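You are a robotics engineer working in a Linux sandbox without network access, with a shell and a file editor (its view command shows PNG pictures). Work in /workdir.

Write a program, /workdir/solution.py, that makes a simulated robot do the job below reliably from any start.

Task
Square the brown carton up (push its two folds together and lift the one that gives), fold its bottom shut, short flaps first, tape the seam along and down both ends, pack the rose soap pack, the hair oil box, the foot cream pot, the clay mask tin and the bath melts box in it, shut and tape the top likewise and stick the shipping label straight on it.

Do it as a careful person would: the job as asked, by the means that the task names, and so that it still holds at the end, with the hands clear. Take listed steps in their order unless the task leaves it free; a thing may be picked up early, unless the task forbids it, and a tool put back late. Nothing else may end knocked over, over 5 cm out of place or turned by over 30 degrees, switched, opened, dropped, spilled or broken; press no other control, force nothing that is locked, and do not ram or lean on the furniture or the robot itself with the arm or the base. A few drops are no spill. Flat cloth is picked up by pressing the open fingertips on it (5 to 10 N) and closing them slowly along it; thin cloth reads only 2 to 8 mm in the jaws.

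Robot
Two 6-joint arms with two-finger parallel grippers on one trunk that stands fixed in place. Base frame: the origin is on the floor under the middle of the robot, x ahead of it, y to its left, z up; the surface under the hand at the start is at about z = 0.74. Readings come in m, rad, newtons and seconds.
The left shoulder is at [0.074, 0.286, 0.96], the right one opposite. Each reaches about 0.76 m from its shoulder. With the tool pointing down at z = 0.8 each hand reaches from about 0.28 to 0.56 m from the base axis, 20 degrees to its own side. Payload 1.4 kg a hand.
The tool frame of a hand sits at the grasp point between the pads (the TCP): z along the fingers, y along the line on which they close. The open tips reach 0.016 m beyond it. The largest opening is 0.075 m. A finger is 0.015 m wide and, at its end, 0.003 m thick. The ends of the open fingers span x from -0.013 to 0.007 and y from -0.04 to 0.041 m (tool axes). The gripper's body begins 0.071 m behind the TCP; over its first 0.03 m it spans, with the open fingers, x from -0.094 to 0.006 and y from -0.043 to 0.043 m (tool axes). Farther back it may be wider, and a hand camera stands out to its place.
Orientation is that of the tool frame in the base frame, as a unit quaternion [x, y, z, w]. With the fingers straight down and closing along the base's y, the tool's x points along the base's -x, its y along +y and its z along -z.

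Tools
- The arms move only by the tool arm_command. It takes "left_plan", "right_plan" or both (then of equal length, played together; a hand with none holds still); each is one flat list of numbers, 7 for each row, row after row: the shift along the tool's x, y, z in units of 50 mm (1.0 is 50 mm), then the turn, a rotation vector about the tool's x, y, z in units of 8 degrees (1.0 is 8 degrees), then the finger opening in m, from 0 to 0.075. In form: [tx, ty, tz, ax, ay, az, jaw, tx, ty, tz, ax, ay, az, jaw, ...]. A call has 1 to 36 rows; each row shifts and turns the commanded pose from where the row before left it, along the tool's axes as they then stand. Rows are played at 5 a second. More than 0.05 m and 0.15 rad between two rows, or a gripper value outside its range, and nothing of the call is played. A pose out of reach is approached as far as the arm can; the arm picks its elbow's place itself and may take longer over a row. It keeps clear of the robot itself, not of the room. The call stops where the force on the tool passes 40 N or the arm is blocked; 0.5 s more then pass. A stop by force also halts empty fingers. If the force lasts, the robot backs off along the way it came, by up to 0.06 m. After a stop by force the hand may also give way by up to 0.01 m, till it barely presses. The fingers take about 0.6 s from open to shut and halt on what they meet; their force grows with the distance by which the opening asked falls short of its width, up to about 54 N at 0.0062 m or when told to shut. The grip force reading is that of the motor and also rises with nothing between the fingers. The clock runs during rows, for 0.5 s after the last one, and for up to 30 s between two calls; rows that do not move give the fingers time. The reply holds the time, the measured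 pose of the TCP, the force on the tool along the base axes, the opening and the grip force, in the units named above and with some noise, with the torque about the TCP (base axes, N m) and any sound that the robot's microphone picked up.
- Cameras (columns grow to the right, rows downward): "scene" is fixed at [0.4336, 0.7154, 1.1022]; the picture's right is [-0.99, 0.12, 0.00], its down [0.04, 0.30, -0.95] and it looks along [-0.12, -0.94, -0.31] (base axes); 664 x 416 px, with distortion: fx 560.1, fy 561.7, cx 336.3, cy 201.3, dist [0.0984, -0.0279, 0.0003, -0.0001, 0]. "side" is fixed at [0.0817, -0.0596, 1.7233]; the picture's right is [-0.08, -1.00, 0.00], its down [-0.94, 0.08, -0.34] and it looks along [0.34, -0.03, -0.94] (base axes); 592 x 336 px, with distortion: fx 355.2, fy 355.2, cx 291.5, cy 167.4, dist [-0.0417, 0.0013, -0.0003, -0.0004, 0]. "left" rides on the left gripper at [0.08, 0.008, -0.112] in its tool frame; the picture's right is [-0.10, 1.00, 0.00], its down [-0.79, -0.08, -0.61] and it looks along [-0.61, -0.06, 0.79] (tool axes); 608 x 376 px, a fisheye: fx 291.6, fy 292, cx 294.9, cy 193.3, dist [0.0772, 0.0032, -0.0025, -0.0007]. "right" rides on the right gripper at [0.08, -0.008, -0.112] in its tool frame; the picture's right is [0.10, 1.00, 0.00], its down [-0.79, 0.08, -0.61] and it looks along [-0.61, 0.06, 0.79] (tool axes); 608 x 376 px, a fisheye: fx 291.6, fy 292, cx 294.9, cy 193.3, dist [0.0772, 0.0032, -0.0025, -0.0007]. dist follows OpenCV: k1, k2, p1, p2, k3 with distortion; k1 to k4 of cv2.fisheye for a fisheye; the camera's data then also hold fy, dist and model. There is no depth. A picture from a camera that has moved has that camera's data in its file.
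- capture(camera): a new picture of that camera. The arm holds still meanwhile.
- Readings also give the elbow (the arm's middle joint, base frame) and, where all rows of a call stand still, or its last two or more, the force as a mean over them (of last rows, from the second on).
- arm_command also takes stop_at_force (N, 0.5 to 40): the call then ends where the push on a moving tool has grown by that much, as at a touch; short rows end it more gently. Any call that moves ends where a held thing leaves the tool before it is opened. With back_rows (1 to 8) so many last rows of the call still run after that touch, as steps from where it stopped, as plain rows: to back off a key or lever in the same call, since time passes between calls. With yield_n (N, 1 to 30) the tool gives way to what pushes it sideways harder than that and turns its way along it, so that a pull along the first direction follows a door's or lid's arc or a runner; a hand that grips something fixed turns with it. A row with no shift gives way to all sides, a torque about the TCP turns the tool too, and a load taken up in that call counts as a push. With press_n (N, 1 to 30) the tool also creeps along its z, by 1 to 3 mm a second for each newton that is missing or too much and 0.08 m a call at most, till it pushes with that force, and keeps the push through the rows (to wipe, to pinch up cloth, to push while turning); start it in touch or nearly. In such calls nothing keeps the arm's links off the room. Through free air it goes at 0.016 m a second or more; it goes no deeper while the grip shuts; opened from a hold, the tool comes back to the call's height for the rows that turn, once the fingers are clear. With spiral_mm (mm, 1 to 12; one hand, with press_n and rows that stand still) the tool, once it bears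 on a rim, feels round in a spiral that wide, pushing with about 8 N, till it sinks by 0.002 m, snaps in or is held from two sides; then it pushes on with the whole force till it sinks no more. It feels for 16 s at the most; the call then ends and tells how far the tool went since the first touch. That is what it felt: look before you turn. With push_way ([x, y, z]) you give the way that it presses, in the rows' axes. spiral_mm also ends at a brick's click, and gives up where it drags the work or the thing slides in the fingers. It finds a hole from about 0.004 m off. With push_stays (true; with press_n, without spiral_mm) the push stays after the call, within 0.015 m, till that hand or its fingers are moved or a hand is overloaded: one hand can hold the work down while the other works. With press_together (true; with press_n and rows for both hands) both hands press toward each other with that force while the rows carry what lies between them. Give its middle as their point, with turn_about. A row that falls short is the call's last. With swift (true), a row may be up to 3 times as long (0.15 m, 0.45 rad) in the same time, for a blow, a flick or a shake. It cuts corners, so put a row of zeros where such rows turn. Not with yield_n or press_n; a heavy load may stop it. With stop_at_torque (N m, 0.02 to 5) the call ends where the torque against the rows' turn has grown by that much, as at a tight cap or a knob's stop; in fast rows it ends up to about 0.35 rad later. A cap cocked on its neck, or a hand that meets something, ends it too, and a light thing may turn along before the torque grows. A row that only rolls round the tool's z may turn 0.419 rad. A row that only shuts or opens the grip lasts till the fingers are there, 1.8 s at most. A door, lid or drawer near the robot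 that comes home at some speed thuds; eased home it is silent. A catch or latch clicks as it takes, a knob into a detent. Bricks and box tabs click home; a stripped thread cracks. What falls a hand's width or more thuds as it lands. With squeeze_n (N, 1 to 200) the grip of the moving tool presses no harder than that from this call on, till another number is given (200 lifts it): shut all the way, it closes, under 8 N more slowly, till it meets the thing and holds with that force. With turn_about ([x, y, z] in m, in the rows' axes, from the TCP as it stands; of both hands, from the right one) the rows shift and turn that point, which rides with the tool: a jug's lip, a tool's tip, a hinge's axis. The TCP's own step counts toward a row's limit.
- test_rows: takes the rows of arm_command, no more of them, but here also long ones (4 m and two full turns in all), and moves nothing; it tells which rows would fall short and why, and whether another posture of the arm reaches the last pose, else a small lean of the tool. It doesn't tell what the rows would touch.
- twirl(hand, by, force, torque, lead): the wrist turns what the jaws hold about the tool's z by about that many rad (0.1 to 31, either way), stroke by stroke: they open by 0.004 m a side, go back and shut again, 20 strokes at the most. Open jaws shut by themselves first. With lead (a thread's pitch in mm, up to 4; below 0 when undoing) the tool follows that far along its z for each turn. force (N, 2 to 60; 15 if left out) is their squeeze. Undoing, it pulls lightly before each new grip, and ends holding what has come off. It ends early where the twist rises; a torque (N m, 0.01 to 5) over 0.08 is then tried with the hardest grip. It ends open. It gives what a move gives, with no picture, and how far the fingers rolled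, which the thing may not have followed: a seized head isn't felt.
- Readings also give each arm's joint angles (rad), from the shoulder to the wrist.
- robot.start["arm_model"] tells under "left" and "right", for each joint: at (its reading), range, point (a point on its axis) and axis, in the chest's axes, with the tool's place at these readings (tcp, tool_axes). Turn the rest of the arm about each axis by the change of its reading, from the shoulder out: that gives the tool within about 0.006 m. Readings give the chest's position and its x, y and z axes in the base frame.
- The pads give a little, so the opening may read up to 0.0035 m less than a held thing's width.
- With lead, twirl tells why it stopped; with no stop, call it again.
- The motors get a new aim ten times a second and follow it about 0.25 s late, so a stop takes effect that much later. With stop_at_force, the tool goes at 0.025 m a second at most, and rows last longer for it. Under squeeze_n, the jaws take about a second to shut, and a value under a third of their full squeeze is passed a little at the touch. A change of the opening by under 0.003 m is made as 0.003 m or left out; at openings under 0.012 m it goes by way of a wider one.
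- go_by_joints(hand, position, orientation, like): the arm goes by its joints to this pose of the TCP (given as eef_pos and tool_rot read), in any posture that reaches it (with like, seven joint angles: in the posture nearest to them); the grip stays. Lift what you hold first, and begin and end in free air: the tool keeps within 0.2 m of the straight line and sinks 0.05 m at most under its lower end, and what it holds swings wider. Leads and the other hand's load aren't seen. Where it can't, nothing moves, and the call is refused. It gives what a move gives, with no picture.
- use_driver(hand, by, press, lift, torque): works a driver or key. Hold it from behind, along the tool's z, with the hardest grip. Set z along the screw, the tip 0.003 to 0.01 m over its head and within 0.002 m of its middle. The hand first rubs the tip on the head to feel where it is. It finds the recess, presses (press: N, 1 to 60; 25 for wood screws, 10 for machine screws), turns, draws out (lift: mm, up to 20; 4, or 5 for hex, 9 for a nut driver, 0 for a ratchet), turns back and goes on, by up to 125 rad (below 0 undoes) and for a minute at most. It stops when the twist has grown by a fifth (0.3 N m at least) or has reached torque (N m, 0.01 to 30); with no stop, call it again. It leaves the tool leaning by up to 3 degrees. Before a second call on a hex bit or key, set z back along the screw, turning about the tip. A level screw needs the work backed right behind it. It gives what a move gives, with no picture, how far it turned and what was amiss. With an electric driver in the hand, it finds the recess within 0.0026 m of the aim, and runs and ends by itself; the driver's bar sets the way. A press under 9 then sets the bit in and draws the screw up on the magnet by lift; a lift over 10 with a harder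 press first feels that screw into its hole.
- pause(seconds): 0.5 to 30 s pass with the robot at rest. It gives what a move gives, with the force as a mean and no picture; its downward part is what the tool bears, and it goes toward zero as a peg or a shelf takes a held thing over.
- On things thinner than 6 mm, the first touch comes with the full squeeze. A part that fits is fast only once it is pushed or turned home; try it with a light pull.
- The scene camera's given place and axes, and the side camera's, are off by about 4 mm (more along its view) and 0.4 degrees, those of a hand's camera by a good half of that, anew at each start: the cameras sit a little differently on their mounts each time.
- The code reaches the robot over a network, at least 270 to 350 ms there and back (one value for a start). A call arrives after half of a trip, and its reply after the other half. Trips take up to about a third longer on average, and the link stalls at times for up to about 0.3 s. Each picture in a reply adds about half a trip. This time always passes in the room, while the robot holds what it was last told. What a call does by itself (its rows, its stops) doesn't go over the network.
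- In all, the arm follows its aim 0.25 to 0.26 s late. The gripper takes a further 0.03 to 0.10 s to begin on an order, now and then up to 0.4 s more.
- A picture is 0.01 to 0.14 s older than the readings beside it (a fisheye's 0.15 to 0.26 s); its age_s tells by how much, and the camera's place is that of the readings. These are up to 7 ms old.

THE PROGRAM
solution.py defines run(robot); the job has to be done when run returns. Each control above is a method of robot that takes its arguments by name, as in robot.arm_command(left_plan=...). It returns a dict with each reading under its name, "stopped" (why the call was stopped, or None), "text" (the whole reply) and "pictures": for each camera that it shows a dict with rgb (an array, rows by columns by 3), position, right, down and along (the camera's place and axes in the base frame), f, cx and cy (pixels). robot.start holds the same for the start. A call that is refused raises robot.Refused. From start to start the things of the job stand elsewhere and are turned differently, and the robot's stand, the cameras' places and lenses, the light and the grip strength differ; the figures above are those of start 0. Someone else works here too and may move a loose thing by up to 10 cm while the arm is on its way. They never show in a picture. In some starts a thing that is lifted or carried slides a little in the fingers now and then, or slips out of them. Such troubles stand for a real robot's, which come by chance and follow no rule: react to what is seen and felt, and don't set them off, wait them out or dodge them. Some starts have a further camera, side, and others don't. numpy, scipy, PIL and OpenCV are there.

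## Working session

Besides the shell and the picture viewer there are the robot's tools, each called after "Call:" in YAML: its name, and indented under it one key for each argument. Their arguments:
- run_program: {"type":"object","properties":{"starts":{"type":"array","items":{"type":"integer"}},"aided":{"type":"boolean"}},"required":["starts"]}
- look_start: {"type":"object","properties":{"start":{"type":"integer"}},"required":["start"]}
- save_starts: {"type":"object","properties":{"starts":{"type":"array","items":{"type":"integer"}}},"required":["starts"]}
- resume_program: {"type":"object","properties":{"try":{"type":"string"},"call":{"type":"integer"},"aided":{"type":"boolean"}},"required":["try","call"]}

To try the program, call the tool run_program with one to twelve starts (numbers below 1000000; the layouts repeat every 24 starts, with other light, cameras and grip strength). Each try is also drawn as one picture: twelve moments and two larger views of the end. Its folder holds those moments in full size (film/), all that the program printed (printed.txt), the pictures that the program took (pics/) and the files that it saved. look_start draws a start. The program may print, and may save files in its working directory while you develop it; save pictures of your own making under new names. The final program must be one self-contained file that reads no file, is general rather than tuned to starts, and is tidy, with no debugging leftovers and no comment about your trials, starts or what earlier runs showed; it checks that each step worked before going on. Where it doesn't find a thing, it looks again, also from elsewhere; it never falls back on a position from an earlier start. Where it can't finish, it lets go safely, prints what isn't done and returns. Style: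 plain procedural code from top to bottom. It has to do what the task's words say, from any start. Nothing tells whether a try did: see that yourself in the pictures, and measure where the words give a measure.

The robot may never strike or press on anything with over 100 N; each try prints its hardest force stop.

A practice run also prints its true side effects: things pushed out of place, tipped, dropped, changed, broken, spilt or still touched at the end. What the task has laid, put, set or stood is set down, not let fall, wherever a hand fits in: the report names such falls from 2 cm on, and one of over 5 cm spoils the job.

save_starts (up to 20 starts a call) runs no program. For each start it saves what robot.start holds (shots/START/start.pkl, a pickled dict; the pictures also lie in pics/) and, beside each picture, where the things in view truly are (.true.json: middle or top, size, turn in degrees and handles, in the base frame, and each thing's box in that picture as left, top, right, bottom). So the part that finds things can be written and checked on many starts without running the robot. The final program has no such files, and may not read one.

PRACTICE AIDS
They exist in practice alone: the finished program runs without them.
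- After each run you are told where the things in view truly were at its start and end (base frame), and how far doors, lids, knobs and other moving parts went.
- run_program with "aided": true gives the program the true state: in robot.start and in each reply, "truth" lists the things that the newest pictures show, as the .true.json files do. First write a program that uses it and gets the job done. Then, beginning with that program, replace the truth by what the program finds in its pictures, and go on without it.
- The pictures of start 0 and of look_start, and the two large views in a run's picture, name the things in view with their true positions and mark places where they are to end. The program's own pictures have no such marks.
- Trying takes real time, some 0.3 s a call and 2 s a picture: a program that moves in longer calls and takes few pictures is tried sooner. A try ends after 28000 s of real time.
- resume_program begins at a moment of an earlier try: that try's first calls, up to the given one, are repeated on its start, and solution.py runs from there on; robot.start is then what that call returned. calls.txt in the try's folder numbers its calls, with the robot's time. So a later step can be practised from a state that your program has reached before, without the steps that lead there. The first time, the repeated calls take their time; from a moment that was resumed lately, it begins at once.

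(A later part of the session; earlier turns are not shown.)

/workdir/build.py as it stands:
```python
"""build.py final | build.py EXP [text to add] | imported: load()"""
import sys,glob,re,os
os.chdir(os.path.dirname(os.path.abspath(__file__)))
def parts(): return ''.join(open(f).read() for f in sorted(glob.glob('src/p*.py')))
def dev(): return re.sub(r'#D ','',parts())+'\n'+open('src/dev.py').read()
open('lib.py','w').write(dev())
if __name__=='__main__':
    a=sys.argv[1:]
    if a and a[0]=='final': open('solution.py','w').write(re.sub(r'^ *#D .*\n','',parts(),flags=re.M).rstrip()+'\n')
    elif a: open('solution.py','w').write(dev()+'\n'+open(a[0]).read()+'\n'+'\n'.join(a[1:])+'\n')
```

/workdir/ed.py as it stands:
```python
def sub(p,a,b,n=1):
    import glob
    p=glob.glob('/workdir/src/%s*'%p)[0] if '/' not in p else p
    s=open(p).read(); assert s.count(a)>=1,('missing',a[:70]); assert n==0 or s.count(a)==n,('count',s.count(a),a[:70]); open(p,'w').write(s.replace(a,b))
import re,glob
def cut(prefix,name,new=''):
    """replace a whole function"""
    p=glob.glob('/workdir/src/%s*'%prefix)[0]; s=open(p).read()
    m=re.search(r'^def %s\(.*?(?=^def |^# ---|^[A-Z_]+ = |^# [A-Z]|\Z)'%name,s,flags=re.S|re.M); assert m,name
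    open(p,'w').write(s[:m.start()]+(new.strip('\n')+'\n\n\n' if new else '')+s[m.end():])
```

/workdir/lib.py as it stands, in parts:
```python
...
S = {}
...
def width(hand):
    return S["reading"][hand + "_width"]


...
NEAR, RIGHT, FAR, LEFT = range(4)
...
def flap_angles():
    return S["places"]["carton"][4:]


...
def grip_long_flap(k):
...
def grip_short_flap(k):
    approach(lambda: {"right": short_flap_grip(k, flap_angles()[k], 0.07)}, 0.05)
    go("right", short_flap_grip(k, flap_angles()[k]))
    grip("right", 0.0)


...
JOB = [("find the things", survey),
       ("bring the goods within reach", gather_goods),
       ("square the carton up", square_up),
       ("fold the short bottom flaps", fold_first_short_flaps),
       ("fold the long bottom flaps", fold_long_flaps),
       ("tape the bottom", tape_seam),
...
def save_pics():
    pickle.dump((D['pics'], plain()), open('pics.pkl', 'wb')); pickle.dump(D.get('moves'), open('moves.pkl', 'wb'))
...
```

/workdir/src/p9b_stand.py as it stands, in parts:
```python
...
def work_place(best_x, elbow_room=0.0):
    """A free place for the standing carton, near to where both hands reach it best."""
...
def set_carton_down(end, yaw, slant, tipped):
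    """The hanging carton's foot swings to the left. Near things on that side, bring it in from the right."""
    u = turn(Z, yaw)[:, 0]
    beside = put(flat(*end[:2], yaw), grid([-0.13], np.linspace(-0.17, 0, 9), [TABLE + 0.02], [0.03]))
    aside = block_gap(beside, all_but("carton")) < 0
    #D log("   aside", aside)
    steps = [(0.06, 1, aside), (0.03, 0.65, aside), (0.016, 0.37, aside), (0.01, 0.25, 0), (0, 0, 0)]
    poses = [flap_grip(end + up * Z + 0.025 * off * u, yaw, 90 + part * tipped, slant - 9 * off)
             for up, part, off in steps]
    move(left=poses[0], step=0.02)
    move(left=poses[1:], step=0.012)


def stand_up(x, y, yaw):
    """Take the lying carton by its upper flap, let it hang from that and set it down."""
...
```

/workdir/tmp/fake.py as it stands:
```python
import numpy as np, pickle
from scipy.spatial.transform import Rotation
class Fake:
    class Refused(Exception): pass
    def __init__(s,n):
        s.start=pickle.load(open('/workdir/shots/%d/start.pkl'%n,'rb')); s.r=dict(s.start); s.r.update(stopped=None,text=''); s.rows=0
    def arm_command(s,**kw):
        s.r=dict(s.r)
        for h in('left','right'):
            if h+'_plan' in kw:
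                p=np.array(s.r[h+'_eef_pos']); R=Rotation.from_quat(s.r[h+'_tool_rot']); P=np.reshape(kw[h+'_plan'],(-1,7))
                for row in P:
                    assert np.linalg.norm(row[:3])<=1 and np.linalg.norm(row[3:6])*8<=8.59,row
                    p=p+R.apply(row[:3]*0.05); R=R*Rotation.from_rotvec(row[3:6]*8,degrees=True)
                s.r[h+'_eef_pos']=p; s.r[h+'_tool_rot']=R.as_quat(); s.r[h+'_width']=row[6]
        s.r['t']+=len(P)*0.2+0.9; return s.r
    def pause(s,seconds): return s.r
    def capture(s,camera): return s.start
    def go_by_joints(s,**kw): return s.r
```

```bash
cd /workdir; grep -n "width\|stand_up" dry.py tmp/fake.py | cut -c1-220; grep -n "def fold_first_short_flaps" -A18 src/p9c_shut.py
```

```text
dry.py:33:        if fn=='grip_gun' and S['jaw']['right']==0: r['right_width']=0.0217
dry.py:34:        elif fn in('grip_long_flap','grip_short_flap','stand_up'):
dry.py:36:                if S['jaw'][h]==0: r[h+'_width']=0.003
dry.py:39:                if S['jaw'][h]==0: r[h+'_width']=GOODS[W['good']][0][1]
dry.py:40:        elif S['load'] and S['jaw'][S['load'][1]]==0: r[S['load'][1]+'_width']=0.0217 if S['load'][0]=='gun' else GOODS[S['load'][0]][0][1]
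tmp/fake.py:15:                s.r[h+'_eef_pos']=p; s.r[h+'_tool_rot']=R.as_quat(); s.r[h+'_width']=row[6]
248:def fold_first_short_flaps():
249-    if S["shape"] is lying:
250-        stand_up(*work_place(0.38))
251-    elif abs(S["places"]["carton"][3] - 90) > 5 and flap_angles()[RIGHT] < 15:
252-        grip_long_flap(FAR)
253-    if width("left") > S["jaw"]["left"] + 0.0012:
254-        grip_short_flap(RIGHT)
255-        square_by_flaps()
256-        bend_short_flap(RIGHT, 22)
257-    for k in (RIGHT, LEFT):
258-        if flap_angles()[k] < 15:
259-            grip_short_flap(k)
260-            bend_short_flap(k, flap_angles()[k])
261-    fold_short_flaps()
262-
263-
```

```bash
cd /workdir; cat > e1.py <<'E'
from ed import sub,cut
sub('p9c_','''    if S["shape"] is lying:
        stand_up(*work_place(0.38))
    elif abs(S["places"]["carton"][3] - 90) > 5 and flap_angles()[RIGHT] < 15:
        grip_long_flap(FAR)
    if width("left") > S["jaw"]["left"] + 0.0012:
        grip_short_flap(RIGHT)
''','''    if S["shape"] is lying or (abs(S["places"]["carton"][3] - 90) > 5 and flap_angles()[RIGHT] < 15):
        hold_upright(0.38)
        grip_short_flap(RIGHT)
''')
sub('p9c_','''def fold_first_short_flaps():''','''def hold_upright(*wishes):
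    """Get the carton standing, with its far flap in the left hand."""
    if S["shape"] is lying:
        stand_up(*work_place(*wishes))
    else:
        grip_long_flap(FAR)


def fold_first_short_flaps():''')
sub('p9f_','''    if S["shape"] is lying:
        stand_up(*work_place(0.42, 0.08))
    else:
        grip_long_flap(FAR)
''','''    hold_upright(0.42, 0.08)
''')
E
python3 e1.py; python3 build.py; OMP_NUM_THREADS=1 timeout 570 python3 dry.py 23 18 | cut -c1-300; cat > exp/upto.py <<'E'
whole=run
def run(robot):
    del JOB[UPTO+1:]
    try: whole(robot)
    finally: save_pics()
def wall_truth(): pass
def inspect_ends(): pass
E
sed -i 's/^    move(left=poses\[0\], step=0.02)$/    move(left=poses[0], step=0.02)\n    #D show("above"); tru()/' src/p9b_stand.py; python3 build.py exp/upto.py "UPTO=3"
```

```text
23 t=1133  g:melts 0.006 sh-r, p:soap 0.015 sh-l, p:oil 0.008 sh-l, p:cream 0.008 sh-l, p:mask 0.014 dr-l, p:mask 0.016 sh-l | crack_open l:mask-7; lean_over l:mask-4; stand_up lspare0
18 t=967  p:melts 0.009 sh-r | 
```

Call:
run_program:
  starts: [114,95,118,102,67]
  aided: true

```text
start 114: the program ran to its end; ended at 447 s after 197 calls; force stops 0; side effects: none; picture: runs/115_start114/film.png
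truly, at the start (base frame, m): brown carton middle [0.425, -0.255, 0.742], turned -90.0 degrees; rose soap pack middle [0.296, 0.074, 0.754], turned -143.0 degrees; brown carton inside top [0.383, -0.255, 0.818], turned -90.0 degrees; hair oil box middle [0.414, 0.059, 0.757], turned 166.0 degrees; foot cream pot middle [0.295, -0.077, 0.759], turned -113.0 degrees; clay mask tin middle [0.42, -0.024, 0.754], turned -159.0 degrees; bath melts box middle [0.614, -0.164, 0.758], turned 165.0 degrees; shipping label middle [0.54, 0.015, 0.815], turned -90.0 degrees; purple face cloth middle [0.352, 0.284, 0.768], its own corners [[0.375, 0.397, 0.743], [0.411, 0.28, 0.745], [0.318, 0.17, 0.743], [0.416, 0.302, 0.786]], 21% lying open; brown carton front bottom flap middle [0.339, -0.255, 0.742], turned to 0.0 degrees (shut 90.0, open 0.0); brown carton left bottom flap middle [0.343, -0.225, 0.748], turned to 0.0 degrees (shut 90.0, open 0.0); brown carton back bottom flap middle [0.339, -0.405, 0.751], turned to 0.0 degrees (shut 90.0, open 0.0); brown carton left wall middle [0.425, -0.225, 0.748], turned to 2.0 degrees (shut 90.0, open 0.0); brown carton right bottom flap middle [0.343, -0.435, 0.744], turned to -0.0 degrees (shut 90.0, open 0.0); brown carton back wall middle [0.425, -0.405, 0.751], turned to 178.0 degrees (shut 90.0, open 0.0); brown carton right wall middle [0.425, -0.435, 0.744], turned to 2.0 degrees (shut 90.0, open 0.0)
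truly, at the end (base frame, m): brown carton middle [0.327, -0.25, 0.864], turned -54.0 degrees; rose soap pack middle [0.296, 0.074, 0.754], turned -143.0 degrees; brown carton inside top [0.389, -0.205, 0.906], turned -54.0 degrees; hair oil box middle [0.414, 0.059, 0.757], turned 166.0 degrees; foot cream pot middle [0.294, -0.075, 0.759], turned -113.0 degrees; clay mask tin middle [0.42, -0.024, 0.754], turned -159.0 degrees; bath melts box middle [0.614, -0.164, 0.758], turned 165.0 degrees; shipping label middle [0.54, 0.015, 0.815], turned -90.0 degrees; brown carton right bottom flap middle [0.433, -0.262, 0.915], turned to 79.8 degrees (shut 90.0, open 0.0); brown carton left bottom flap middle [0.348, -0.153, 0.915], turned to 80.2 degrees (shut 90.0, open 0.0); brown carton front bottom flap middle [0.326, -0.251, 0.95], turned to -1.3 degrees (shut 90.0, open 0.0); brown carton back bottom flap middle [0.457, -0.162, 0.95], turned to -5.5 degrees (shut 90.0, open 0.0); brown carton left wall middle [0.327, -0.121, 0.864], turned to 87.4 degrees (shut 90.0, open 0.0); brown carton right wall middle [0.454, -0.293, 0.864], turned to 87.4 degrees (shut 90.0, open 0.0); brown carton back wall middle [0.454, -0.165, 0.864], turned to 92.6 degrees (shut 90.0, open 0.0); brown carton left top flap middle [0.327, -0.121, 0.782], turned to -0.0 degrees (shut 90.0, open 0.0)
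truly, parts that move: brown carton front bottom flap turns from 90 (shut) to 0 (open) degrees: 0 at the start, -1.6 to 0.1 on the way, -1.3 at the end; brown carton left bottom flap turns from 90 (shut) to 0 (open) degrees: 0 at the start, 0 to 133.2 on the way, 80.2 at the end; brown carton back bottom flap turns from 90 (shut) to 0 (open) degrees: 0 at the start, -16.3 to 0 on the way, -5.5 at the end; brown carton left wall turns from 90 (shut) to 0 (open) degrees: 2 at the start, 2 to 105 on the way, 87.4 at the end; brown carton right bottom flap turns from 90 (shut) to 0 (open) degrees: -0 at the start, -0 to 132.7 on the way, 79.8 at the end; brown carton back wall turns from 90 (shut) to 0 (open) degrees: 178 at the start, 47.8 to 178 on the way, 92.6 at the end; brown carton right wall turns from 90 (shut) to 0 (open) degrees: 2 at the start, 2 to 132.2 on the way, 87.4 at the end; brown carton left top flap turns from 90 (shut) to 0 (open) degrees: 0 at the start, 0 to 0 on the way, -0 at the end
The carton is packed, sealed and labelled.

start 95: the program ran to its end; ended at 496 s after 213 calls; force stops 0; side effects: none; picture: runs/115_start95/film.png
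truly, at the start (base frame, m): brown carton middle [0.521, -0.244, 0.742], turned -106.0 degrees; rose soap pack middle [0.392, 0.014, 0.754], turned 162.0 degrees; brown carton inside top [0.48, -0.232, 0.818], turned -106.0 degrees; hair oil box middle [0.516, 0.074, 0.757], turned -126.0 degrees; foot cream pot middle [0.369, -0.108, 0.759], turned -56.0 degrees; clay mask tin middle [0.513, -0.049, 0.754], turned 157.0 degrees; bath melts box middle [0.65, -0.112, 0.758], turned -78.0 degrees; shipping label middle [0.621, 0.032, 0.815], turned -81.0 degrees; purple face cloth middle [0.402, 0.284, 0.768], its own corners [[0.425, 0.397, 0.743], [0.461, 0.28, 0.745], [0.368, 0.17, 0.743], [0.466, 0.302, 0.786]], 21% lying open; brown carton back bottom flap middle [0.396, -0.364, 0.751], turned to 0.0 degrees (shut 90.0, open 0.0); brown carton front bottom flap middle [0.438, -0.22, 0.742], turned to 0.0 degrees (shut 90.0, open 0.0); brown carton left bottom flap middle [0.45, -0.192, 0.748], turned to 0.0 degrees (shut 90.0, open 0.0); brown carton right bottom flap middle [0.391, -0.394, 0.744], turned to -0.0 degrees (shut 90.0, open 0.0); brown carton back wall middle [0.479, -0.388, 0.751], turned to 178.0 degrees (shut 90.0, open 0.0); brown carton left wall middle [0.529, -0.215, 0.748], turned to 2.0 degrees (shut 90.0, open 0.0); brown carton right wall middle [0.471, -0.417, 0.744], turned to 2.0 degrees (shut 90.0, open 0.0)
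truly, at the end (base frame, m): brown carton middle [0.425, -0.269, 0.864], turned -51.0 degrees; rose soap pack middle [0.392, 0.014, 0.754], turned 162.0 degrees; brown carton inside top [0.485, -0.22, 0.906], turned -51.0 degrees; hair oil box middle [0.516, 0.074, 0.757], turned -126.0 degrees; foot cream pot middle [0.369, -0.108, 0.759], turned -56.0 degrees; clay mask tin middle [0.513, -0.049, 0.754], turned 157.0 degrees; bath melts box middle [0.431, 0.092, 0.758], turned -90.0 degrees; shipping label middle [0.621, 0.032, 0.815], turned -81.0 degrees; brown carton right bottom flap middle [0.53, -0.275, 0.917], turned to 77.3 degrees (shut 90.0, open 0.0); brown carton left bottom flap middle [0.441, -0.167, 0.918], turned to 75.0 degrees (shut 90.0, open 0.0); brown carton front bottom flap middle [0.425, -0.269, 0.95], turned to 0.3 degrees (shut 90.0, open 0.0); brown carton back bottom flap middle [0.548, -0.172, 0.95], turned to -3.8 degrees (shut 90.0, open 0.0); brown carton left wall middle [0.418, -0.138, 0.864], turned to 89.0 degrees (shut 90.0, open 0.0); brown carton right wall middle [0.553, -0.304, 0.864], turned to 89.0 degrees (shut 90.0, open 0.0); brown carton back wall middle [0.546, -0.174, 0.864], turned to 91.0 degrees (shut 90.0, open 0.0); brown carton left top flap middle [0.418, -0.138, 0.781], turned to -0.0 degrees (shut 90.0, open 0.0)
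truly, parts that move: brown carton back bottom flap turns from 90 (shut) to 0 (open) degrees: 0 at the start, -14.7 to 0 on the way, -3.8 at the end; brown carton front bottom flap turns from 90 (shut) to 0 (open) degrees: 0 at the start, 0 to 0.3 on the way, 0.3 at the end; brown carton left bottom flap turns from 90 (shut) to 0 (open) degrees: 0 at the start, 0 to 125.3 on the way, 75 at the end; brown carton right bottom flap turns from 90 (shut) to 0 (open) degrees: -0 at the start, -0.7 to 129 on the way, 77.3 at the end; brown carton back wall turns from 90 (shut) to 0 (open) degrees: 178 at the start, 45.6 to 178 on the way, 91 at the end; brown carton left wall turns from 90 (shut) to 0 (open) degrees: 2 at the start, 2 to 106.4 on the way, 89 at the end; brown carton right wall turns from 90 (shut) to 0 (open) degrees: 2 at the start, 2 to 134.4 on the way, 89 at the end; brown carton right top flap turns from 90 (shut) to 0 (open) degrees: -0 at the start, -0 to -0 on the way, -0 at the end
The carton is packed, sealed and labelled.

start 118: the program ran to its end; ended at 691 s after 330 calls; force stops 0; side effects: none; picture: runs/115_start118/film.png
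truly, at the start (base frame, m): brown carton middle [0.433, -0.277, 0.742], turned -79.0 degrees; rose soap pack middle [0.391, 0.014, 0.754], turned 91.0 degrees; brown carton inside top [0.392, -0.285, 0.818], turned -79.0 degrees; hair oil box middle [0.48, 0.063, 0.757], turned 90.0 degrees; foot cream pot middle [0.339, -0.07, 0.759], turned -80.0 degrees; clay mask tin middle [0.514, -0.079, 0.754], turned -90.0 degrees; bath melts box middle [0.6, -0.117, 0.758], turned -136.0 degrees; shipping label middle [0.547, 0.026, 0.815], turned -90.0 degrees; brown carton front bottom flap middle [0.349, -0.293, 0.742], turned to 0.0 degrees (shut 90.0, open 0.0); brown carton left bottom flap middle [0.347, -0.262, 0.748], turned to 0.0 degrees (shut 90.0, open 0.0); purple face cloth middle [0.402, 0.284, 0.768], its own corners [[0.425, 0.397, 0.743], [0.461, 0.28, 0.745], [0.368, 0.17, 0.743], [0.466, 0.302, 0.786]], 21% lying open; brown carton left wall middle [0.428, -0.247, 0.748], turned to 2.0 degrees (shut 90.0, open 0.0); brown carton back bottom flap middle [0.376, -0.44, 0.751], turned to 0.0 degrees (shut 90.0, open 0.0); brown carton back wall middle [0.461, -0.424, 0.751], turned to 178.0 degrees (shut 90.0, open 0.0); brown carton right bottom flap middle [0.386, -0.469, 0.744], turned to -0.0 degrees (shut 90.0, open 0.0); brown carton right wall middle [0.467, -0.454, 0.744], turned to 2.0 degrees (shut 90.0, open 0.0)
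truly, at the end (base frame, m): brown carton middle [0.341, -0.272, 0.864], turned -51.0 degrees; rose soap pack middle [0.391, 0.014, 0.754], turned 91.0 degrees; brown carton inside top [0.401, -0.224, 0.906], turned -51.0 degrees; hair oil box middle [0.494, 0.094, 0.757], turned 93.0 degrees; foot cream pot middle [0.339, -0.07, 0.759], turned -80.0 degrees; clay mask tin middle [0.365, 0.094, 0.754], turned -152.0 degrees; bath melts box middle [0.583, -0.125, 0.758], turned 148.0 degrees; shipping label middle [0.547, 0.026, 0.815], turned -90.0 degrees; brown carton left bottom flap middle [0.358, -0.172, 0.919], turned to 74.2 degrees (shut 90.0, open 0.0); brown carton right bottom flap middle [0.447, -0.279, 0.916], turned to 78.1 degrees (shut 90.0, open 0.0); brown carton front bottom flap middle [0.341, -0.273, 0.95], turned to -1.3 degrees (shut 90.0, open 0.0); brown carton back bottom flap middle [0.467, -0.177, 0.95], turned to -5.4 degrees (shut 90.0, open 0.0); brown carton left wall middle [0.336, -0.142, 0.864], turned to 88.0 degrees (shut 90.0, open 0.0); brown carton right wall middle [0.47, -0.309, 0.864], turned to 88.0 degrees (shut 90.0, open 0.0); brown carton back wall middle [0.464, -0.18, 0.864], turned to 92.0 degrees (shut 90.0, open 0.0); brown carton left top flap middle [0.336, -0.142, 0.782], turned to -0.0 degrees (shut 90.0, open 0.0)
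truly, parts that move: brown carton front bottom flap turns from 90 (shut) to 0 (open) degrees: 0 at the start, -2 to 0.2 on the way, -1.3 at the end; brown carton left bottom flap turns from 90 (shut) to 0 (open) degrees: 0 at the start, 0 to 124 on the way, 74.2 at the end; brown carton left wall turns from 90 (shut) to 0 (open) degrees: 2 at the start, 2 to 105.2 on the way, 88 at the end; brown carton back bottom flap turns from 90 (shut) to 0 (open) degrees: 0 at the start, -16.1 to 0 on the way, -5.4 at the end; brown carton back wall turns from 90 (shut) to 0 (open) degrees: 178 at the start, 48.1 to 178 on the way, 92 at the end; brown carton right bottom flap turns from 90 (shut) to 0 (open) degrees: -0 at the start, -0.1 to 129.9 on the way, 78.1 at the end; brown carton right wall turns from 90 (shut) to 0 (open) degrees: 2 at the start, 2 to 131.9 on the way, 88 at the end; brown carton left top flap turns from 90 (shut) to 0 (open) degrees: 0 at the start, 0 to 0 on the way, -0 at the end
Trouble: a thing has slipped from the fingers.
Trouble: the clay mask tin has been moved to a tight place.
Trouble: a thing has slipped from the fingers.
The carton is packed, sealed and labelled.

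start 102: the program ran to its end; ended at 488 s after 229 calls; force stops 0; side effects: none; picture: runs/115_start102/film.png
truly, at the start (base frame, m): rose soap pack middle [0.443, 0.167, 0.754], turned 77.0 degrees; brown carton inside top [0.483, -0.155, 0.818], turned -90.0 degrees; hair oil box middle [0.535, 0.183, 0.757], turned 78.0 degrees; foot cream pot middle [0.4, -0.02, 0.759], turned -7.0 degrees; clay mask tin middle [0.543, 0.063, 0.754], turned 20.0 degrees; bath melts box middle [0.421, 0.079, 0.758], turned 4.0 degrees; shipping label middle [0.64, 0.115, 0.815], turned -90.0 degrees; brown carton left bottom flap middle [0.443, -0.125, 0.748], turned to 0.0 degrees (shut 90.0, open 0.0); brown carton front bottom flap middle [0.439, -0.155, 0.742], turned to 0.0 degrees (shut 90.0, open 0.0); brown carton back bottom flap middle [0.439, -0.305, 0.751], turned to 0.0 degrees (shut 90.0, open 0.0); brown carton left wall middle [0.525, -0.125, 0.748], turned to 2.0 degrees (shut 90.0, open 0.0); purple face cloth middle [0.452, 0.385, 0.768], its own corners [[0.475, 0.497, 0.743], [0.511, 0.38, 0.745], [0.418, 0.271, 0.743], [0.516, 0.402, 0.786]], 21% lying open; brown carton right bottom flap middle [0.443, -0.335, 0.744], turned to -0.0 degrees (shut 90.0, open 0.0); brown carton back wall middle [0.525, -0.305, 0.751], turned to 178.0 degrees (shut 90.0, open 0.0); brown carton right wall middle [0.525, -0.335, 0.744], turned to 2.0 degrees (shut 90.0, open 0.0); brown carton left top flap middle [0.607, -0.125, 0.748], turned to 0.0 degrees (shut 90.0, open 0.0)
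truly, at the end (base frame, m): brown carton middle [0.4, -0.221, 0.864], turned -54.0 degrees; rose soap pack middle [0.443, 0.167, 0.754], turned 77.0 degrees; brown carton inside top [0.462, -0.176, 0.906], turned -54.0 degrees; hair oil box middle [0.535, 0.183, 0.757], turned 78.0 degrees; foot cream pot middle [0.383, 0.021, 0.759], turned 3.0 degrees; clay mask tin middle [0.543, 0.063, 0.754], turned 20.0 degrees; bath melts box middle [0.421, 0.079, 0.758], turned 4.0 degrees; shipping label middle [0.64, 0.115, 0.815], turned -90.0 degrees; brown carton right bottom flap middle [0.504, -0.235, 0.924], turned to 66.2 degrees (shut 90.0, open 0.0); brown carton left bottom flap middle [0.422, -0.12, 0.913], turned to 82.1 degrees (shut 90.0, open 0.0); brown carton front bottom flap middle [0.399, -0.221, 0.95], turned to -1.4 degrees (shut 90.0, open 0.0); brown carton back bottom flap middle [0.528, -0.13, 0.95], turned to -4.8 degrees (shut 90.0, open 0.0); brown carton left wall middle [0.4, -0.09, 0.864], turned to 89.6 degrees (shut 90.0, open 0.0); brown carton right wall middle [0.525, -0.263, 0.864], turned to 89.6 degrees (shut 90.0, open 0.0); brown carton back wall middle [0.525, -0.132, 0.864], turned to 90.4 degrees (shut 90.0, open 0.0); brown carton left top flap middle [0.4, -0.09, 0.782], turned to 0.3 degrees (shut 90.0, open 0.0)
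truly, parts that move: brown carton left bottom flap turns from 90 (shut) to 0 (open) degrees: 0 at the start, 0 to 136.3 on the way, 82.1 at the end; brown carton front bottom flap turns from 90 (shut) to 0 (open) degrees: 0 at the start, -1.4 to 0.2 on the way, -1.4 at the end; brown carton back bottom flap turns from 90 (shut) to 0 (open) degrees: 0 at the start, -15.9 to 0.1 on the way, -4.8 at the end; brown carton left wall turns from 90 (shut) to 0 (open) degrees: 2 at the start, 2 to 97.6 on the way, 89.6 at the end; brown carton right bottom flap turns from 90 (shut) to 0 (open) degrees: -0 at the start, -0.1 to 111.3 on the way, 66.2 at the end; brown carton back wall turns from 90 (shut) to 0 (open) degrees: 178 at the start, 45.5 to 178 on the way, 90.4 at the end; brown carton right wall turns from 90 (shut) to 0 (open) degrees: 2 at the start, 2 to 134.5 on the way, 89.6 at the end; brown carton left top flap turns from 90 (shut) to 0 (open) degrees: 0 at the start, 0 to 0.4 on the way, 0.3 at the end
The carton is packed, sealed and labelled.

start 67: the program ran to its end; ended at 518 s after 236 calls; force stops 0; side effects: none; picture: runs/115_start67/film.png
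truly, at the start (base frame, m): brown carton middle [0.455, -0.257, 0.742], turned -90.0 degrees; rose soap pack middle [0.354, 0.013, 0.754], turned -141.0 degrees; brown carton inside top [0.413, -0.257, 0.818], turned -90.0 degrees; hair oil box middle [0.562, 0.042, 0.757], turned -84.0 degrees; foot cream pot middle [0.355, -0.09, 0.759], turned -73.0 degrees; clay mask tin middle [0.548, -0.091, 0.754], turned -69.0 degrees; bath melts box middle [0.657, -0.235, 0.758], turned 86.0 degrees; shipping label middle [0.661, -0.01, 0.815], turned -86.0 degrees; brown carton front bottom flap middle [0.369, -0.257, 0.742], turned to 0.0 degrees (shut 90.0, open 0.0); brown carton back bottom flap middle [0.369, -0.407, 0.751], turned to 0.0 degrees (shut 90.0, open 0.0); brown carton left bottom flap middle [0.373, -0.227, 0.748], turned to 0.0 degrees (shut 90.0, open 0.0); purple face cloth middle [0.402, 0.284, 0.768], its own corners [[0.425, 0.397, 0.743], [0.461, 0.28, 0.745], [0.368, 0.17, 0.743], [0.466, 0.302, 0.786]], 21% lying open; brown carton right bottom flap middle [0.373, -0.437, 0.744], turned to -0.0 degrees (shut 90.0, open 0.0); brown carton back wall middle [0.455, -0.407, 0.751], turned to 178.0 degrees (shut 90.0, open 0.0); brown carton left wall middle [0.455, -0.227, 0.748], turned to 2.0 degrees (shut 90.0, open 0.0); brown carton right wall middle [0.455, -0.438, 0.744], turned to 2.0 degrees (shut 90.0, open 0.0)
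truly, at the end (base frame, m): brown carton middle [0.382, -0.263, 0.864], turned -55.0 degrees; rose soap pack middle [0.354, 0.013, 0.754], turned -141.0 degrees; brown carton inside top [0.445, -0.218, 0.906], turned -55.0 degrees; hair oil box middle [0.562, 0.042, 0.757], turned -84.0 degrees; foot cream pot middle [0.354, -0.076, 0.759], turned -75.0 degrees; clay mask tin middle [0.435, 0.068, 0.754], turned -38.0 degrees; bath melts box middle [0.477, 0.002, 0.758], turned 61.0 degrees; shipping label middle [0.661, -0.01, 0.815], turned -86.0 degrees; brown carton left bottom flap middle [0.405, -0.165, 0.918], turned to 75.7 degrees (shut 90.0, open 0.0); brown carton right bottom flap middle [0.488, -0.277, 0.916], turned to 78.0 degrees (shut 90.0, open 0.0); brown carton front bottom flap middle [0.382, -0.263, 0.95], turned to -0.9 degrees (shut 90.0, open 0.0); brown carton back bottom flap middle [0.514, -0.177, 0.95], turned to -5.4 degrees (shut 90.0, open 0.0); brown carton left wall middle [0.385, -0.134, 0.864], turned to 87.4 degrees (shut 90.0, open 0.0); brown carton right wall middle [0.508, -0.308, 0.864], turned to 87.4 degrees (shut 90.0, open 0.0); brown carton back wall middle [0.511, -0.179, 0.864], turned to 92.6 degrees (shut 90.0, open 0.0); brown carton left top flap middle [0.385, -0.134, 0.782], turned to -0.0 degrees (shut 90.0, open 0.0)
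truly, parts that move: brown carton front bottom flap turns from 90 (shut) to 0 (open) degrees: 0 at the start, -0.9 to 0 on the way, -0.9 at the end; brown carton back bottom flap turns from 90 (shut) to 0 (open) degrees: 0 at the start, -16.2 to 0 on the way, -5.4 at the end; brown carton left bottom flap turns from 90 (shut) to 0 (open) degrees: 0 at the start, 0 to 126.1 on the way, 75.7 at the end; brown carton right bottom flap turns from 90 (shut) to 0 (open) degrees: -0 at the start, -0.1 to 129.8 on the way, 78 at the end; brown carton back wall turns from 90 (shut) to 0 (open) degrees: 178 at the start, 47.6 to 178 on the way, 92.6 at the end; brown carton left wall turns from 90 (shut) to 0 (open) degrees: 2 at the start, 2 to 103.6 on the way, 87.4 at the end; brown carton right wall turns from 90 (shut) to 0 (open) degrees: 2 at the start, 2 to 132.4 on the way, 87.4 at the end; brown carton left top flap turns from 90 (shut) to 0 (open) degrees: 0 at the start, 0 to 0 on the way, -0 at the end
The carton is packed, sealed and labelled.
```

```bash
cd /workdir; grep -v "^travel\|calibrate\|choose" runs/115_start102/log.txt | awk "/^== 2 /{p=1} p" | cut -c1-170 | head -120
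```

```text
== 2 at call 145 t=346 square the carton up
   seen [  0.531  -0.129 -88.571  92.628] 0.84 err 2 -1 yaw 0.4 sh 91
   [154] STOPPED stopped in row 2 (left hand): the held thing left the tool; the commanded pose is now the measured o
[158] pinch t=378 | l 437 -86 921 F 1 0 0 w3.4 | r 242 -419 1030 F 0 1 0 w0.0
     true [0.521, -0.127, 0.747] -88.0 tilt 5 sh 90 bB=-15
part 1
[160] hanging t=382 | l 505 -85 1029 F -6 4 -3 w3.1 | r 242 -419 1030 F 0 0 -1 w0.0
     true [0.385, -0.226, 0.962] -53.0 tilt 102 sh 89 bB=-6
   aside True
[162] above t=384 | l 510 -104 1000 F 6 -4 0 w3.1 | r 242 -419 1030 F 0 0 0 w0.0
     true [0.405, -0.256, 0.947] -51.0 tilt 103 sh 88 bB=-6
[164] down t=387 | l 488 -103 964 F 3 -3 5 w3.1 | r 242 -419 1030 F 0 0 0 w0.0
     true [0.387, -0.225, 0.864] -53.0 tilt 90 sh 87
   seen [  0.452  -0.182 -53.485  88.602  -0.2     0.286  -4.617  -9.417] 0.80 err 1 0 yaw -0.5 sh 87
   seen [  0.452  -0.181 -53.029  88.294  -0.378   0.25   -2.965   0.635] 0.82 err 2 1 yaw -0.0 sh 87
[181] begun t=407 | l 488 -103 964 F 2 -1 2 w3.1 | r 501 -255 960 F 4 0 3 w2.5
     true [0.389, -0.229, 0.864] -53.0 tilt 90 sh 89 rB=21
[186] bent t=418 | l 242 420 1028 F 1 0 1 w30.2 | r 483 -234 941 F 0 1 3 w2.5
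     true [0.388, -0.227, 0.864] -54.0 tilt 90 sh 90 bB=-2 rB=55
   seen [  0.453  -0.185 -52.503  90.374  -0.064  29.317  -6.931  -0.083] 0.75 err 1 1 yaw -0.5 sh 88 bB=-2 rB=29
   seen [  0.453  -0.186 -52.53   90.322  -0.157  30.033  -4.43    0.253] 0.83 err 1 0 yaw -0.5 sh 88 bB=-2 rB=29
[203] bent t=441 | l 242 420 1028 F 0 0 0 w30.2 | r 414 -142 940 F -3 0 2 w2.5
     true [0.396, -0.233, 0.864] -50.0 tilt 90 sh 87 bB=-2 lB=55 rB=29
   seen [  0.455  -0.182 -49.022  87.089   1.115  30.313  -7.06   37.589] 0.71 err 2 0 yaw -0.0 sh 86 bB=-2 lB=29 rB=29
   seen [  0.456  -0.181 -49.129  87.157  -1.344  29.155  -3.976  29.462] 0.72 err 3 2 yaw -0.1 sh 86 bB=-2 lB=29 rB=29
[222] deep t=472 | l 409 -127 888 F 4 -7 2 w0.0 | r 519 -213 909 F -4 4 16 w0.0
     true [0.412, -0.212, 0.864] -52.0 tilt 91 sh 87 bB=-4 lB=136 rB=109
   seen [  0.463  -0.177 -54.991  90.773  -2.29   75.136  -8.355  80.118] 0.79 err 1 0 yaw -1.0 sh 89 bB=-4 lB=82 rB=66
== 3 at call 229 t=486 fold the short bottom flaps
```

```bash
cd /workdir; cat src/p9b_stand.py | head -330
```

```text
# ------------------------------------------------------- standing the carton up

def flap_grip(hinge, yaw, rise, slant=35, s=-0.04, reach=0.053, back=0.0):
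    """The left hand, from the left, on a long flap that rises by some degrees from pointing at the robot."""
    u, v, _ = turn(Z, yaw).T
    along = sin(rise) * Z - cos(rise) * v
    z = cos(slant) * u - sin(slant) * along
    return frame(hinge + s * u + reach * along - back * z, pointing(z, -along))


def work_place(best_x, elbow_room=0.0):
    """A free place for the standing carton, near to where both hands reach it best."""
    places = grid(np.arange(0.36, 0.5, 0.01), np.arange(-0.24 if elbow_room else -0.22, -0.08, 0.01),
                  [-66, -62, -58, -54, -50])
    places = places[places[:, 0] - 0.32 * cos(places[:, 2]) > 0.185]
    floor = grid(np.linspace(-0.11, 0.11, 9), np.linspace(-0.08, 0.08, 7), [TABLE + 0.02], [0])
    balls = put(flat(*places.T), floor)
    crowding = np.maximum(0.025 - block_gap(balls, all_but("carton")), 0)
    overhang = np.maximum(S["edge"] - balls[..., 0].min(1) - 0.02, 0)
    cramped = np.maximum(-0.04 - apply(inverse(flat(*places.T)), arm_base("left"))[:, 1], 0)
    cost = (((places - [best_x, -0.17, -58]) / [0.04, 0.08, 8]) ** 2).sum(1)
    cost += (crowding / 0.008) ** 2 + (overhang / 0.008) ** 2 + (cramped / 0.02) ** 2
    goods = [b for name in GOODS for b in S["things"].get(name, [])]
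    cost += (np.maximum(elbow_room - block_gap(balls, goods), 0) / 0.025) ** 2
    return places[np.argmin(cost)]


def astray():
    return np.linalg.norm((S["places"]["carton"][:3] - S["work place"]) * [1, 1, 0.004]) > 0.04


def set_carton_down(end, yaw, slant, tipped):
    """The hanging carton's foot swings to the left. Near things on that side, bring it in from the right."""
    u = turn(Z, yaw)[:, 0]
    beside = put(flat(*end[:2], yaw), grid([-0.13], np.linspace(-0.17, 0, 9), [TABLE + 0.02], [0.03]))
    aside = block_gap(beside, all_but("carton")) < 0
    #D log("   aside", aside)
    steps = [(0.06, 1, aside), (0.03, 0.65, aside), (0.016, 0.37, aside), (0.01, 0.25, 0), (0, 0, 0)]
    poses = [flap_grip(end + up * Z + 0.025 * off * u, yaw, 90 + part * tipped, slant - 9 * off)
             for up, part, off in steps]
    move(left=poses[0], step=0.02)
    #D show("above"); tru()
    move(left=poses[1:], step=0.012)


def stand_up(x, y, yaw):
    """Take the lying carton by its upper flap, let it hang from that and set it down."""
    S["work place"], how = np.array([x, y, yaw]), []

    def grip_at(rise, slant, drop=0.0, back=0.0):
        shear = S["places"]["carton"][3]
        height = 0.005 + 0.15 * sin(shear) - drop * 0.053 * sin(rise)
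        return flap_grip(at(0.15 * cos(shear), -HALF_HEIGHT, height), S["places"]["carton"][2],
                         rise, slant, back=back)

    def gripping(*way):
        return [grip_at(*way, 1, 0.09), grip_at(*way, 1), grip_at(*way)]

    def hovers():
        how[:] = choose("left", gripping, grid([25, 32, 40], [35, 28, 42]), 0.07, ("carton",), 0.012)[0]
        return {"left": grip_at(*how, 1, 0.09)}

    park("right")
    approach(hovers, 0.07)
    rise, slant = how
    go("left", grip_at(*how, 1))
    for opening, drop in ((0.04, 0.5), (0.012, 0)):
        S["jaw"]["left"] = opening
        move(left=grip_at(*how, drop), step=0.006)
    grip("left", 0.0)
    #D show("pinch"); tru()
    *_, first, shear = before = S["places"]["carton"]
    start = at(0.15 * cos(shear), -HALF_HEIGHT, 0.005 + 0.15 * sin(shear))
    end = apply(flat(x, y, yaw, TABLE), [0.075 * cos(shear), HALF_WIDTH + BOARD / 2, hinge_height()])

    def lift(part):
        high = (1 - part) * at(0.15 * cos(shear), 0, hinge_height() + 0.074) + part * (end + 0.074 * Z)
        return [flap_grip(start + (high - start) * k + 0.02 * sin(180 * k) * Z,
                          first + (yaw - first) * part * k, rise + (110 - rise) * k, slant)
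                for k in np.linspace(0.125, 1, 8)]

    part = next((part for part in (0, 0.35, 0.7)
                 if joints_for("left", np.array(lift(part)))[1].min() > 0.08), 1)
    move(left=lift(part), step=0.02)
    #D log("part", part); show("hanging"); tru()
    S["other form"] = lying, *before
    for tipped, shift in ((20, 0), (5, 0.025)):
        way = shift * turn(Z, yaw)[:, 0]
        set_carton_down(end + way, yaw, slant, tipped)
        #D show("down"); tru()
        expect(standing, x + way[0], y + way[1], yaw, shear, 0, 0, 0, 0)
        with contextlib.suppress(Failed):
            see_carton("left")
            del S["other form"]
            return
    raise Failed("the carton has not stood up")


def let_flap_go():
    grip("left", 0.03)
    slide("left", -0.09 * S["aim"]["left"][:3, 2])
```

```bash
cd /workdir; ls runs/115_start102; grep -i "pot" runs/115_start102/log.txt | cut -c1-200 | head -30; echo; cat src/dev.py | head -80
```

```text
calls.txt
film
film.png
log.txt
mark_0.pkl
mark_1.pkl
mark_2.pkl
mark_3.pkl
mark_crack2.pkl
moves.pkl
pics
pics.pkl
printed.txt
solution.py
found foot cream pot [ 0.4   -0.019  0.   ] 0.76 err 0 1 yaw 7.0

# ---- development aids
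import builtins, pickle, os, time, json
np.set_printoptions(precision=3, suppress=True, linewidth=200)
D = dict(n=0, pics=[], truth={}, quiet=False)
def log(*a):
    if D.get('stdout'): builtins.print(*a)
    elif not D['quiet']:
        with open('log.txt', 'a') as f: builtins.print(*a, file=f)
def show(tag=''):
    log('[%d] %s t=%.0f' % (D['n'], tag, S['reading']['t']), *['| %s %d %d %d F %d %d %d w%.1f' % (h[0], *np.round(pose(h)[:3, 3] * 1000), *np.round(force(h)), width(h) * 1000) for h in HANDS])
def keep_pic(pic):
    pic['n'] = D['n']; pic['truth'] = dict(D['truth']); pic['tag'] = '%d %s' % (D['n'], pic['name'])
    D['pics'].append({k: v for k, v in pic.items() if k not in ('tone', 'free')})
def keep_move(paths, done):
    for h, p in paths.items(): D.setdefault('moves', []).append((D['n'], h, np.array(p[:done + 35]), S['trim'][h].copy(), joints(h), S['weight'][h], D.get('want')))
def check_path(hand, q, room):
    if room.min() < 0: log('   UNREACHABLE', hand, np.round(np.degrees(q[room.argmin()])), '%.2f' % room.min())
    g = ball_gap(arm_balls(hand, q[-1:]), arm_balls(OTHER[hand], joints_for(OTHER[hand], S['aim'][OTHER[hand]])[0])).min()
    if g < 0.005: log('   CLOSE arms %.3f' % g)
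class Proxy:
    def __init__(s, r): s.r = r; s.start = r.start; s.Refused = r.Refused; s.take(r.start)
    def take(s, r):
        if 'truth' in r:
            if D.get('tn') != D['n'] - 1: D['truth'] = {}
            D['truth'] = {**D['truth'], **{t['name']: t for t in r['truth']}}; D['tn'] = D['n']; D.setdefault('seen', {}).update(D['truth'])
    def __getattr__(s, name):
        def f(**kw):
            r = getattr(s.r, name)(**kw); D['n'] += 1
            if name == 'capture': s.take(r)
            if r.get('stopped'): log('   [%d] STOPPED' % D['n'], 'touch' if 'as was asked' in r['stopped'] else r['stopped'][:100])
            h = [l[:260] for l in r.get('text', '').splitlines() if name != 'capture' and not l.startswith(('t:', 'left_', 'right_', 'chest', 'stops so', 'stopped')) and 'joints allow' not in l and not l.startswith('hardest press') and not l.startswith('heard: rip')]
            if h: log('   [%d]' % D['n'], *h)
            return r
        return f
def save_pics():
    pickle.dump((D['pics'], plain()), open('pics.pkl', 'wb')); pickle.dump(D.get('moves'), open('moves.pkl', 'wb'))
def mark(name, words=''):
    if words: D['k'] = int(name) + 1
    elif 'k' in D: name += str(D['k'])
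    log('== %s at call %d t=%.0f %s' % (name, D['n'], S['reading']['t'], words))
    pickle.dump((plain(), {k: v for k, v in D.items() if k not in ('pics', 'moves')}), open('mark_%s.pkl' % name, 'wb'))
def restore(robot, folder, name):
    s, d = pickle.load(open('%s/mark_%s.pkl' % (folder, name), 'rb')); S.clear(); S.update(s); D.update(d); S['robot'] = Proxy(robot); S.setdefault('load', None); S.setdefault('lost', None); S.setdefault('taped', False); S.setdefault('room', []); S.setdefault('weight', dict.fromkeys(HANDS, (0 * Z, Z))); S['shape'] = globals().get(S.get('shape'))
def start_no():
    return int(os.getcwd().split('start')[-1].split('_')[0])
def shear_now(T):
    for k in('right','left','back'):
        if 'brown carton %s wall'%k in T: a=T['brown carton %s wall'%k]['now']; return 180-a if k=='back' else a
    return 0
def compare(v):
    T=D['truth']; c=T.get('brown carton'); out=''
    if c:
        p=np.array(c['centre'])
        if S['shape'] is standing: p=p+(0.07675*turn(Z,c['yaw']+shear_now(T))[:,0] if not S['lower'][0] else -0.07675*turn(Z,v[2]+180-shear_now(T))[:,0])
        out='err %d %d yaw %.1f' % (*np.round((v[:2]-p[:2])*1000), wrap(v[2]-c['yaw'],180))
    return out+' sh %d'%shear_now(T)+angles(T)
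def angles(T):
    return ''.join(' %s%s=%d'%(k[13],k[13:].split()[1][0].upper(),t['now']) for k,t in sorted(T.items()) if 'flap' in k and abs(t['now'])>2 and abs(t['now']-90)>1.5)
def tru(cam='scene'):
    S['robot'].capture(camera=cam); T=D['truth']; c=T.get('brown carton',{})
    log('     true',c.get('centre'),c.get('yaw'),'tilt',c.get('tilt'),'sh %d'%shear_now(T)+angles(T))
    return T
def plain(): return {k: getattr(v, '__name__', v) for k, v in S.items() if k != 'robot'}
def compare_thing(name,v):
    t=D['truth'].get({'gun':'teal tape gun','label':'shipping label'}.get(name,name))
    return 'err %d %d yaw %.1f'%(*np.round((v[:2]-t['centre'][:2])*1000),wrap(v[2]-t['yaw'],90)) if t else ''
def gun_truth():
    T=tru(); g=T.get('teal tape gun'); G=pose('right')@inverse(S['gun grip'])
    log('     true stz',*np.round(1000*roller_place()).astype(int))
def inspect_ends():
    with contextlib.suppress(Failed): inspect_ends2()
def inspect_ends2():
    u,v=axes(); z=hinge_height()-0.02
    travel('left',frame(at(-0.15,0,z+0.07),pointing(0.8*u-0.6*Z,-u)),0.075,exact=False); snap('left'); park('left')
    def view(a,b,c): return [frame(at(0.11+a,-b,z+0.06),pointing(-c*u+0.5*v-0.75*Z,u-v))]
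    travel('right',view(*choose('right',view,grid([0.06,0.03,0],[0.03,0.08],[0.4,0.2,0]))[0])[0],0.075,exact=False); snap('right'); park('right')
def good_truth(name):
    t=D['truth'].get(name)
    return t and (np.round(1000*apply(inverse(flat(*S['places']['carton'][:3],TABLE)),t['centre'])),round(wrap(t['yaw']-S['places']['carton'][2],180)),t.get('tilt'))
```

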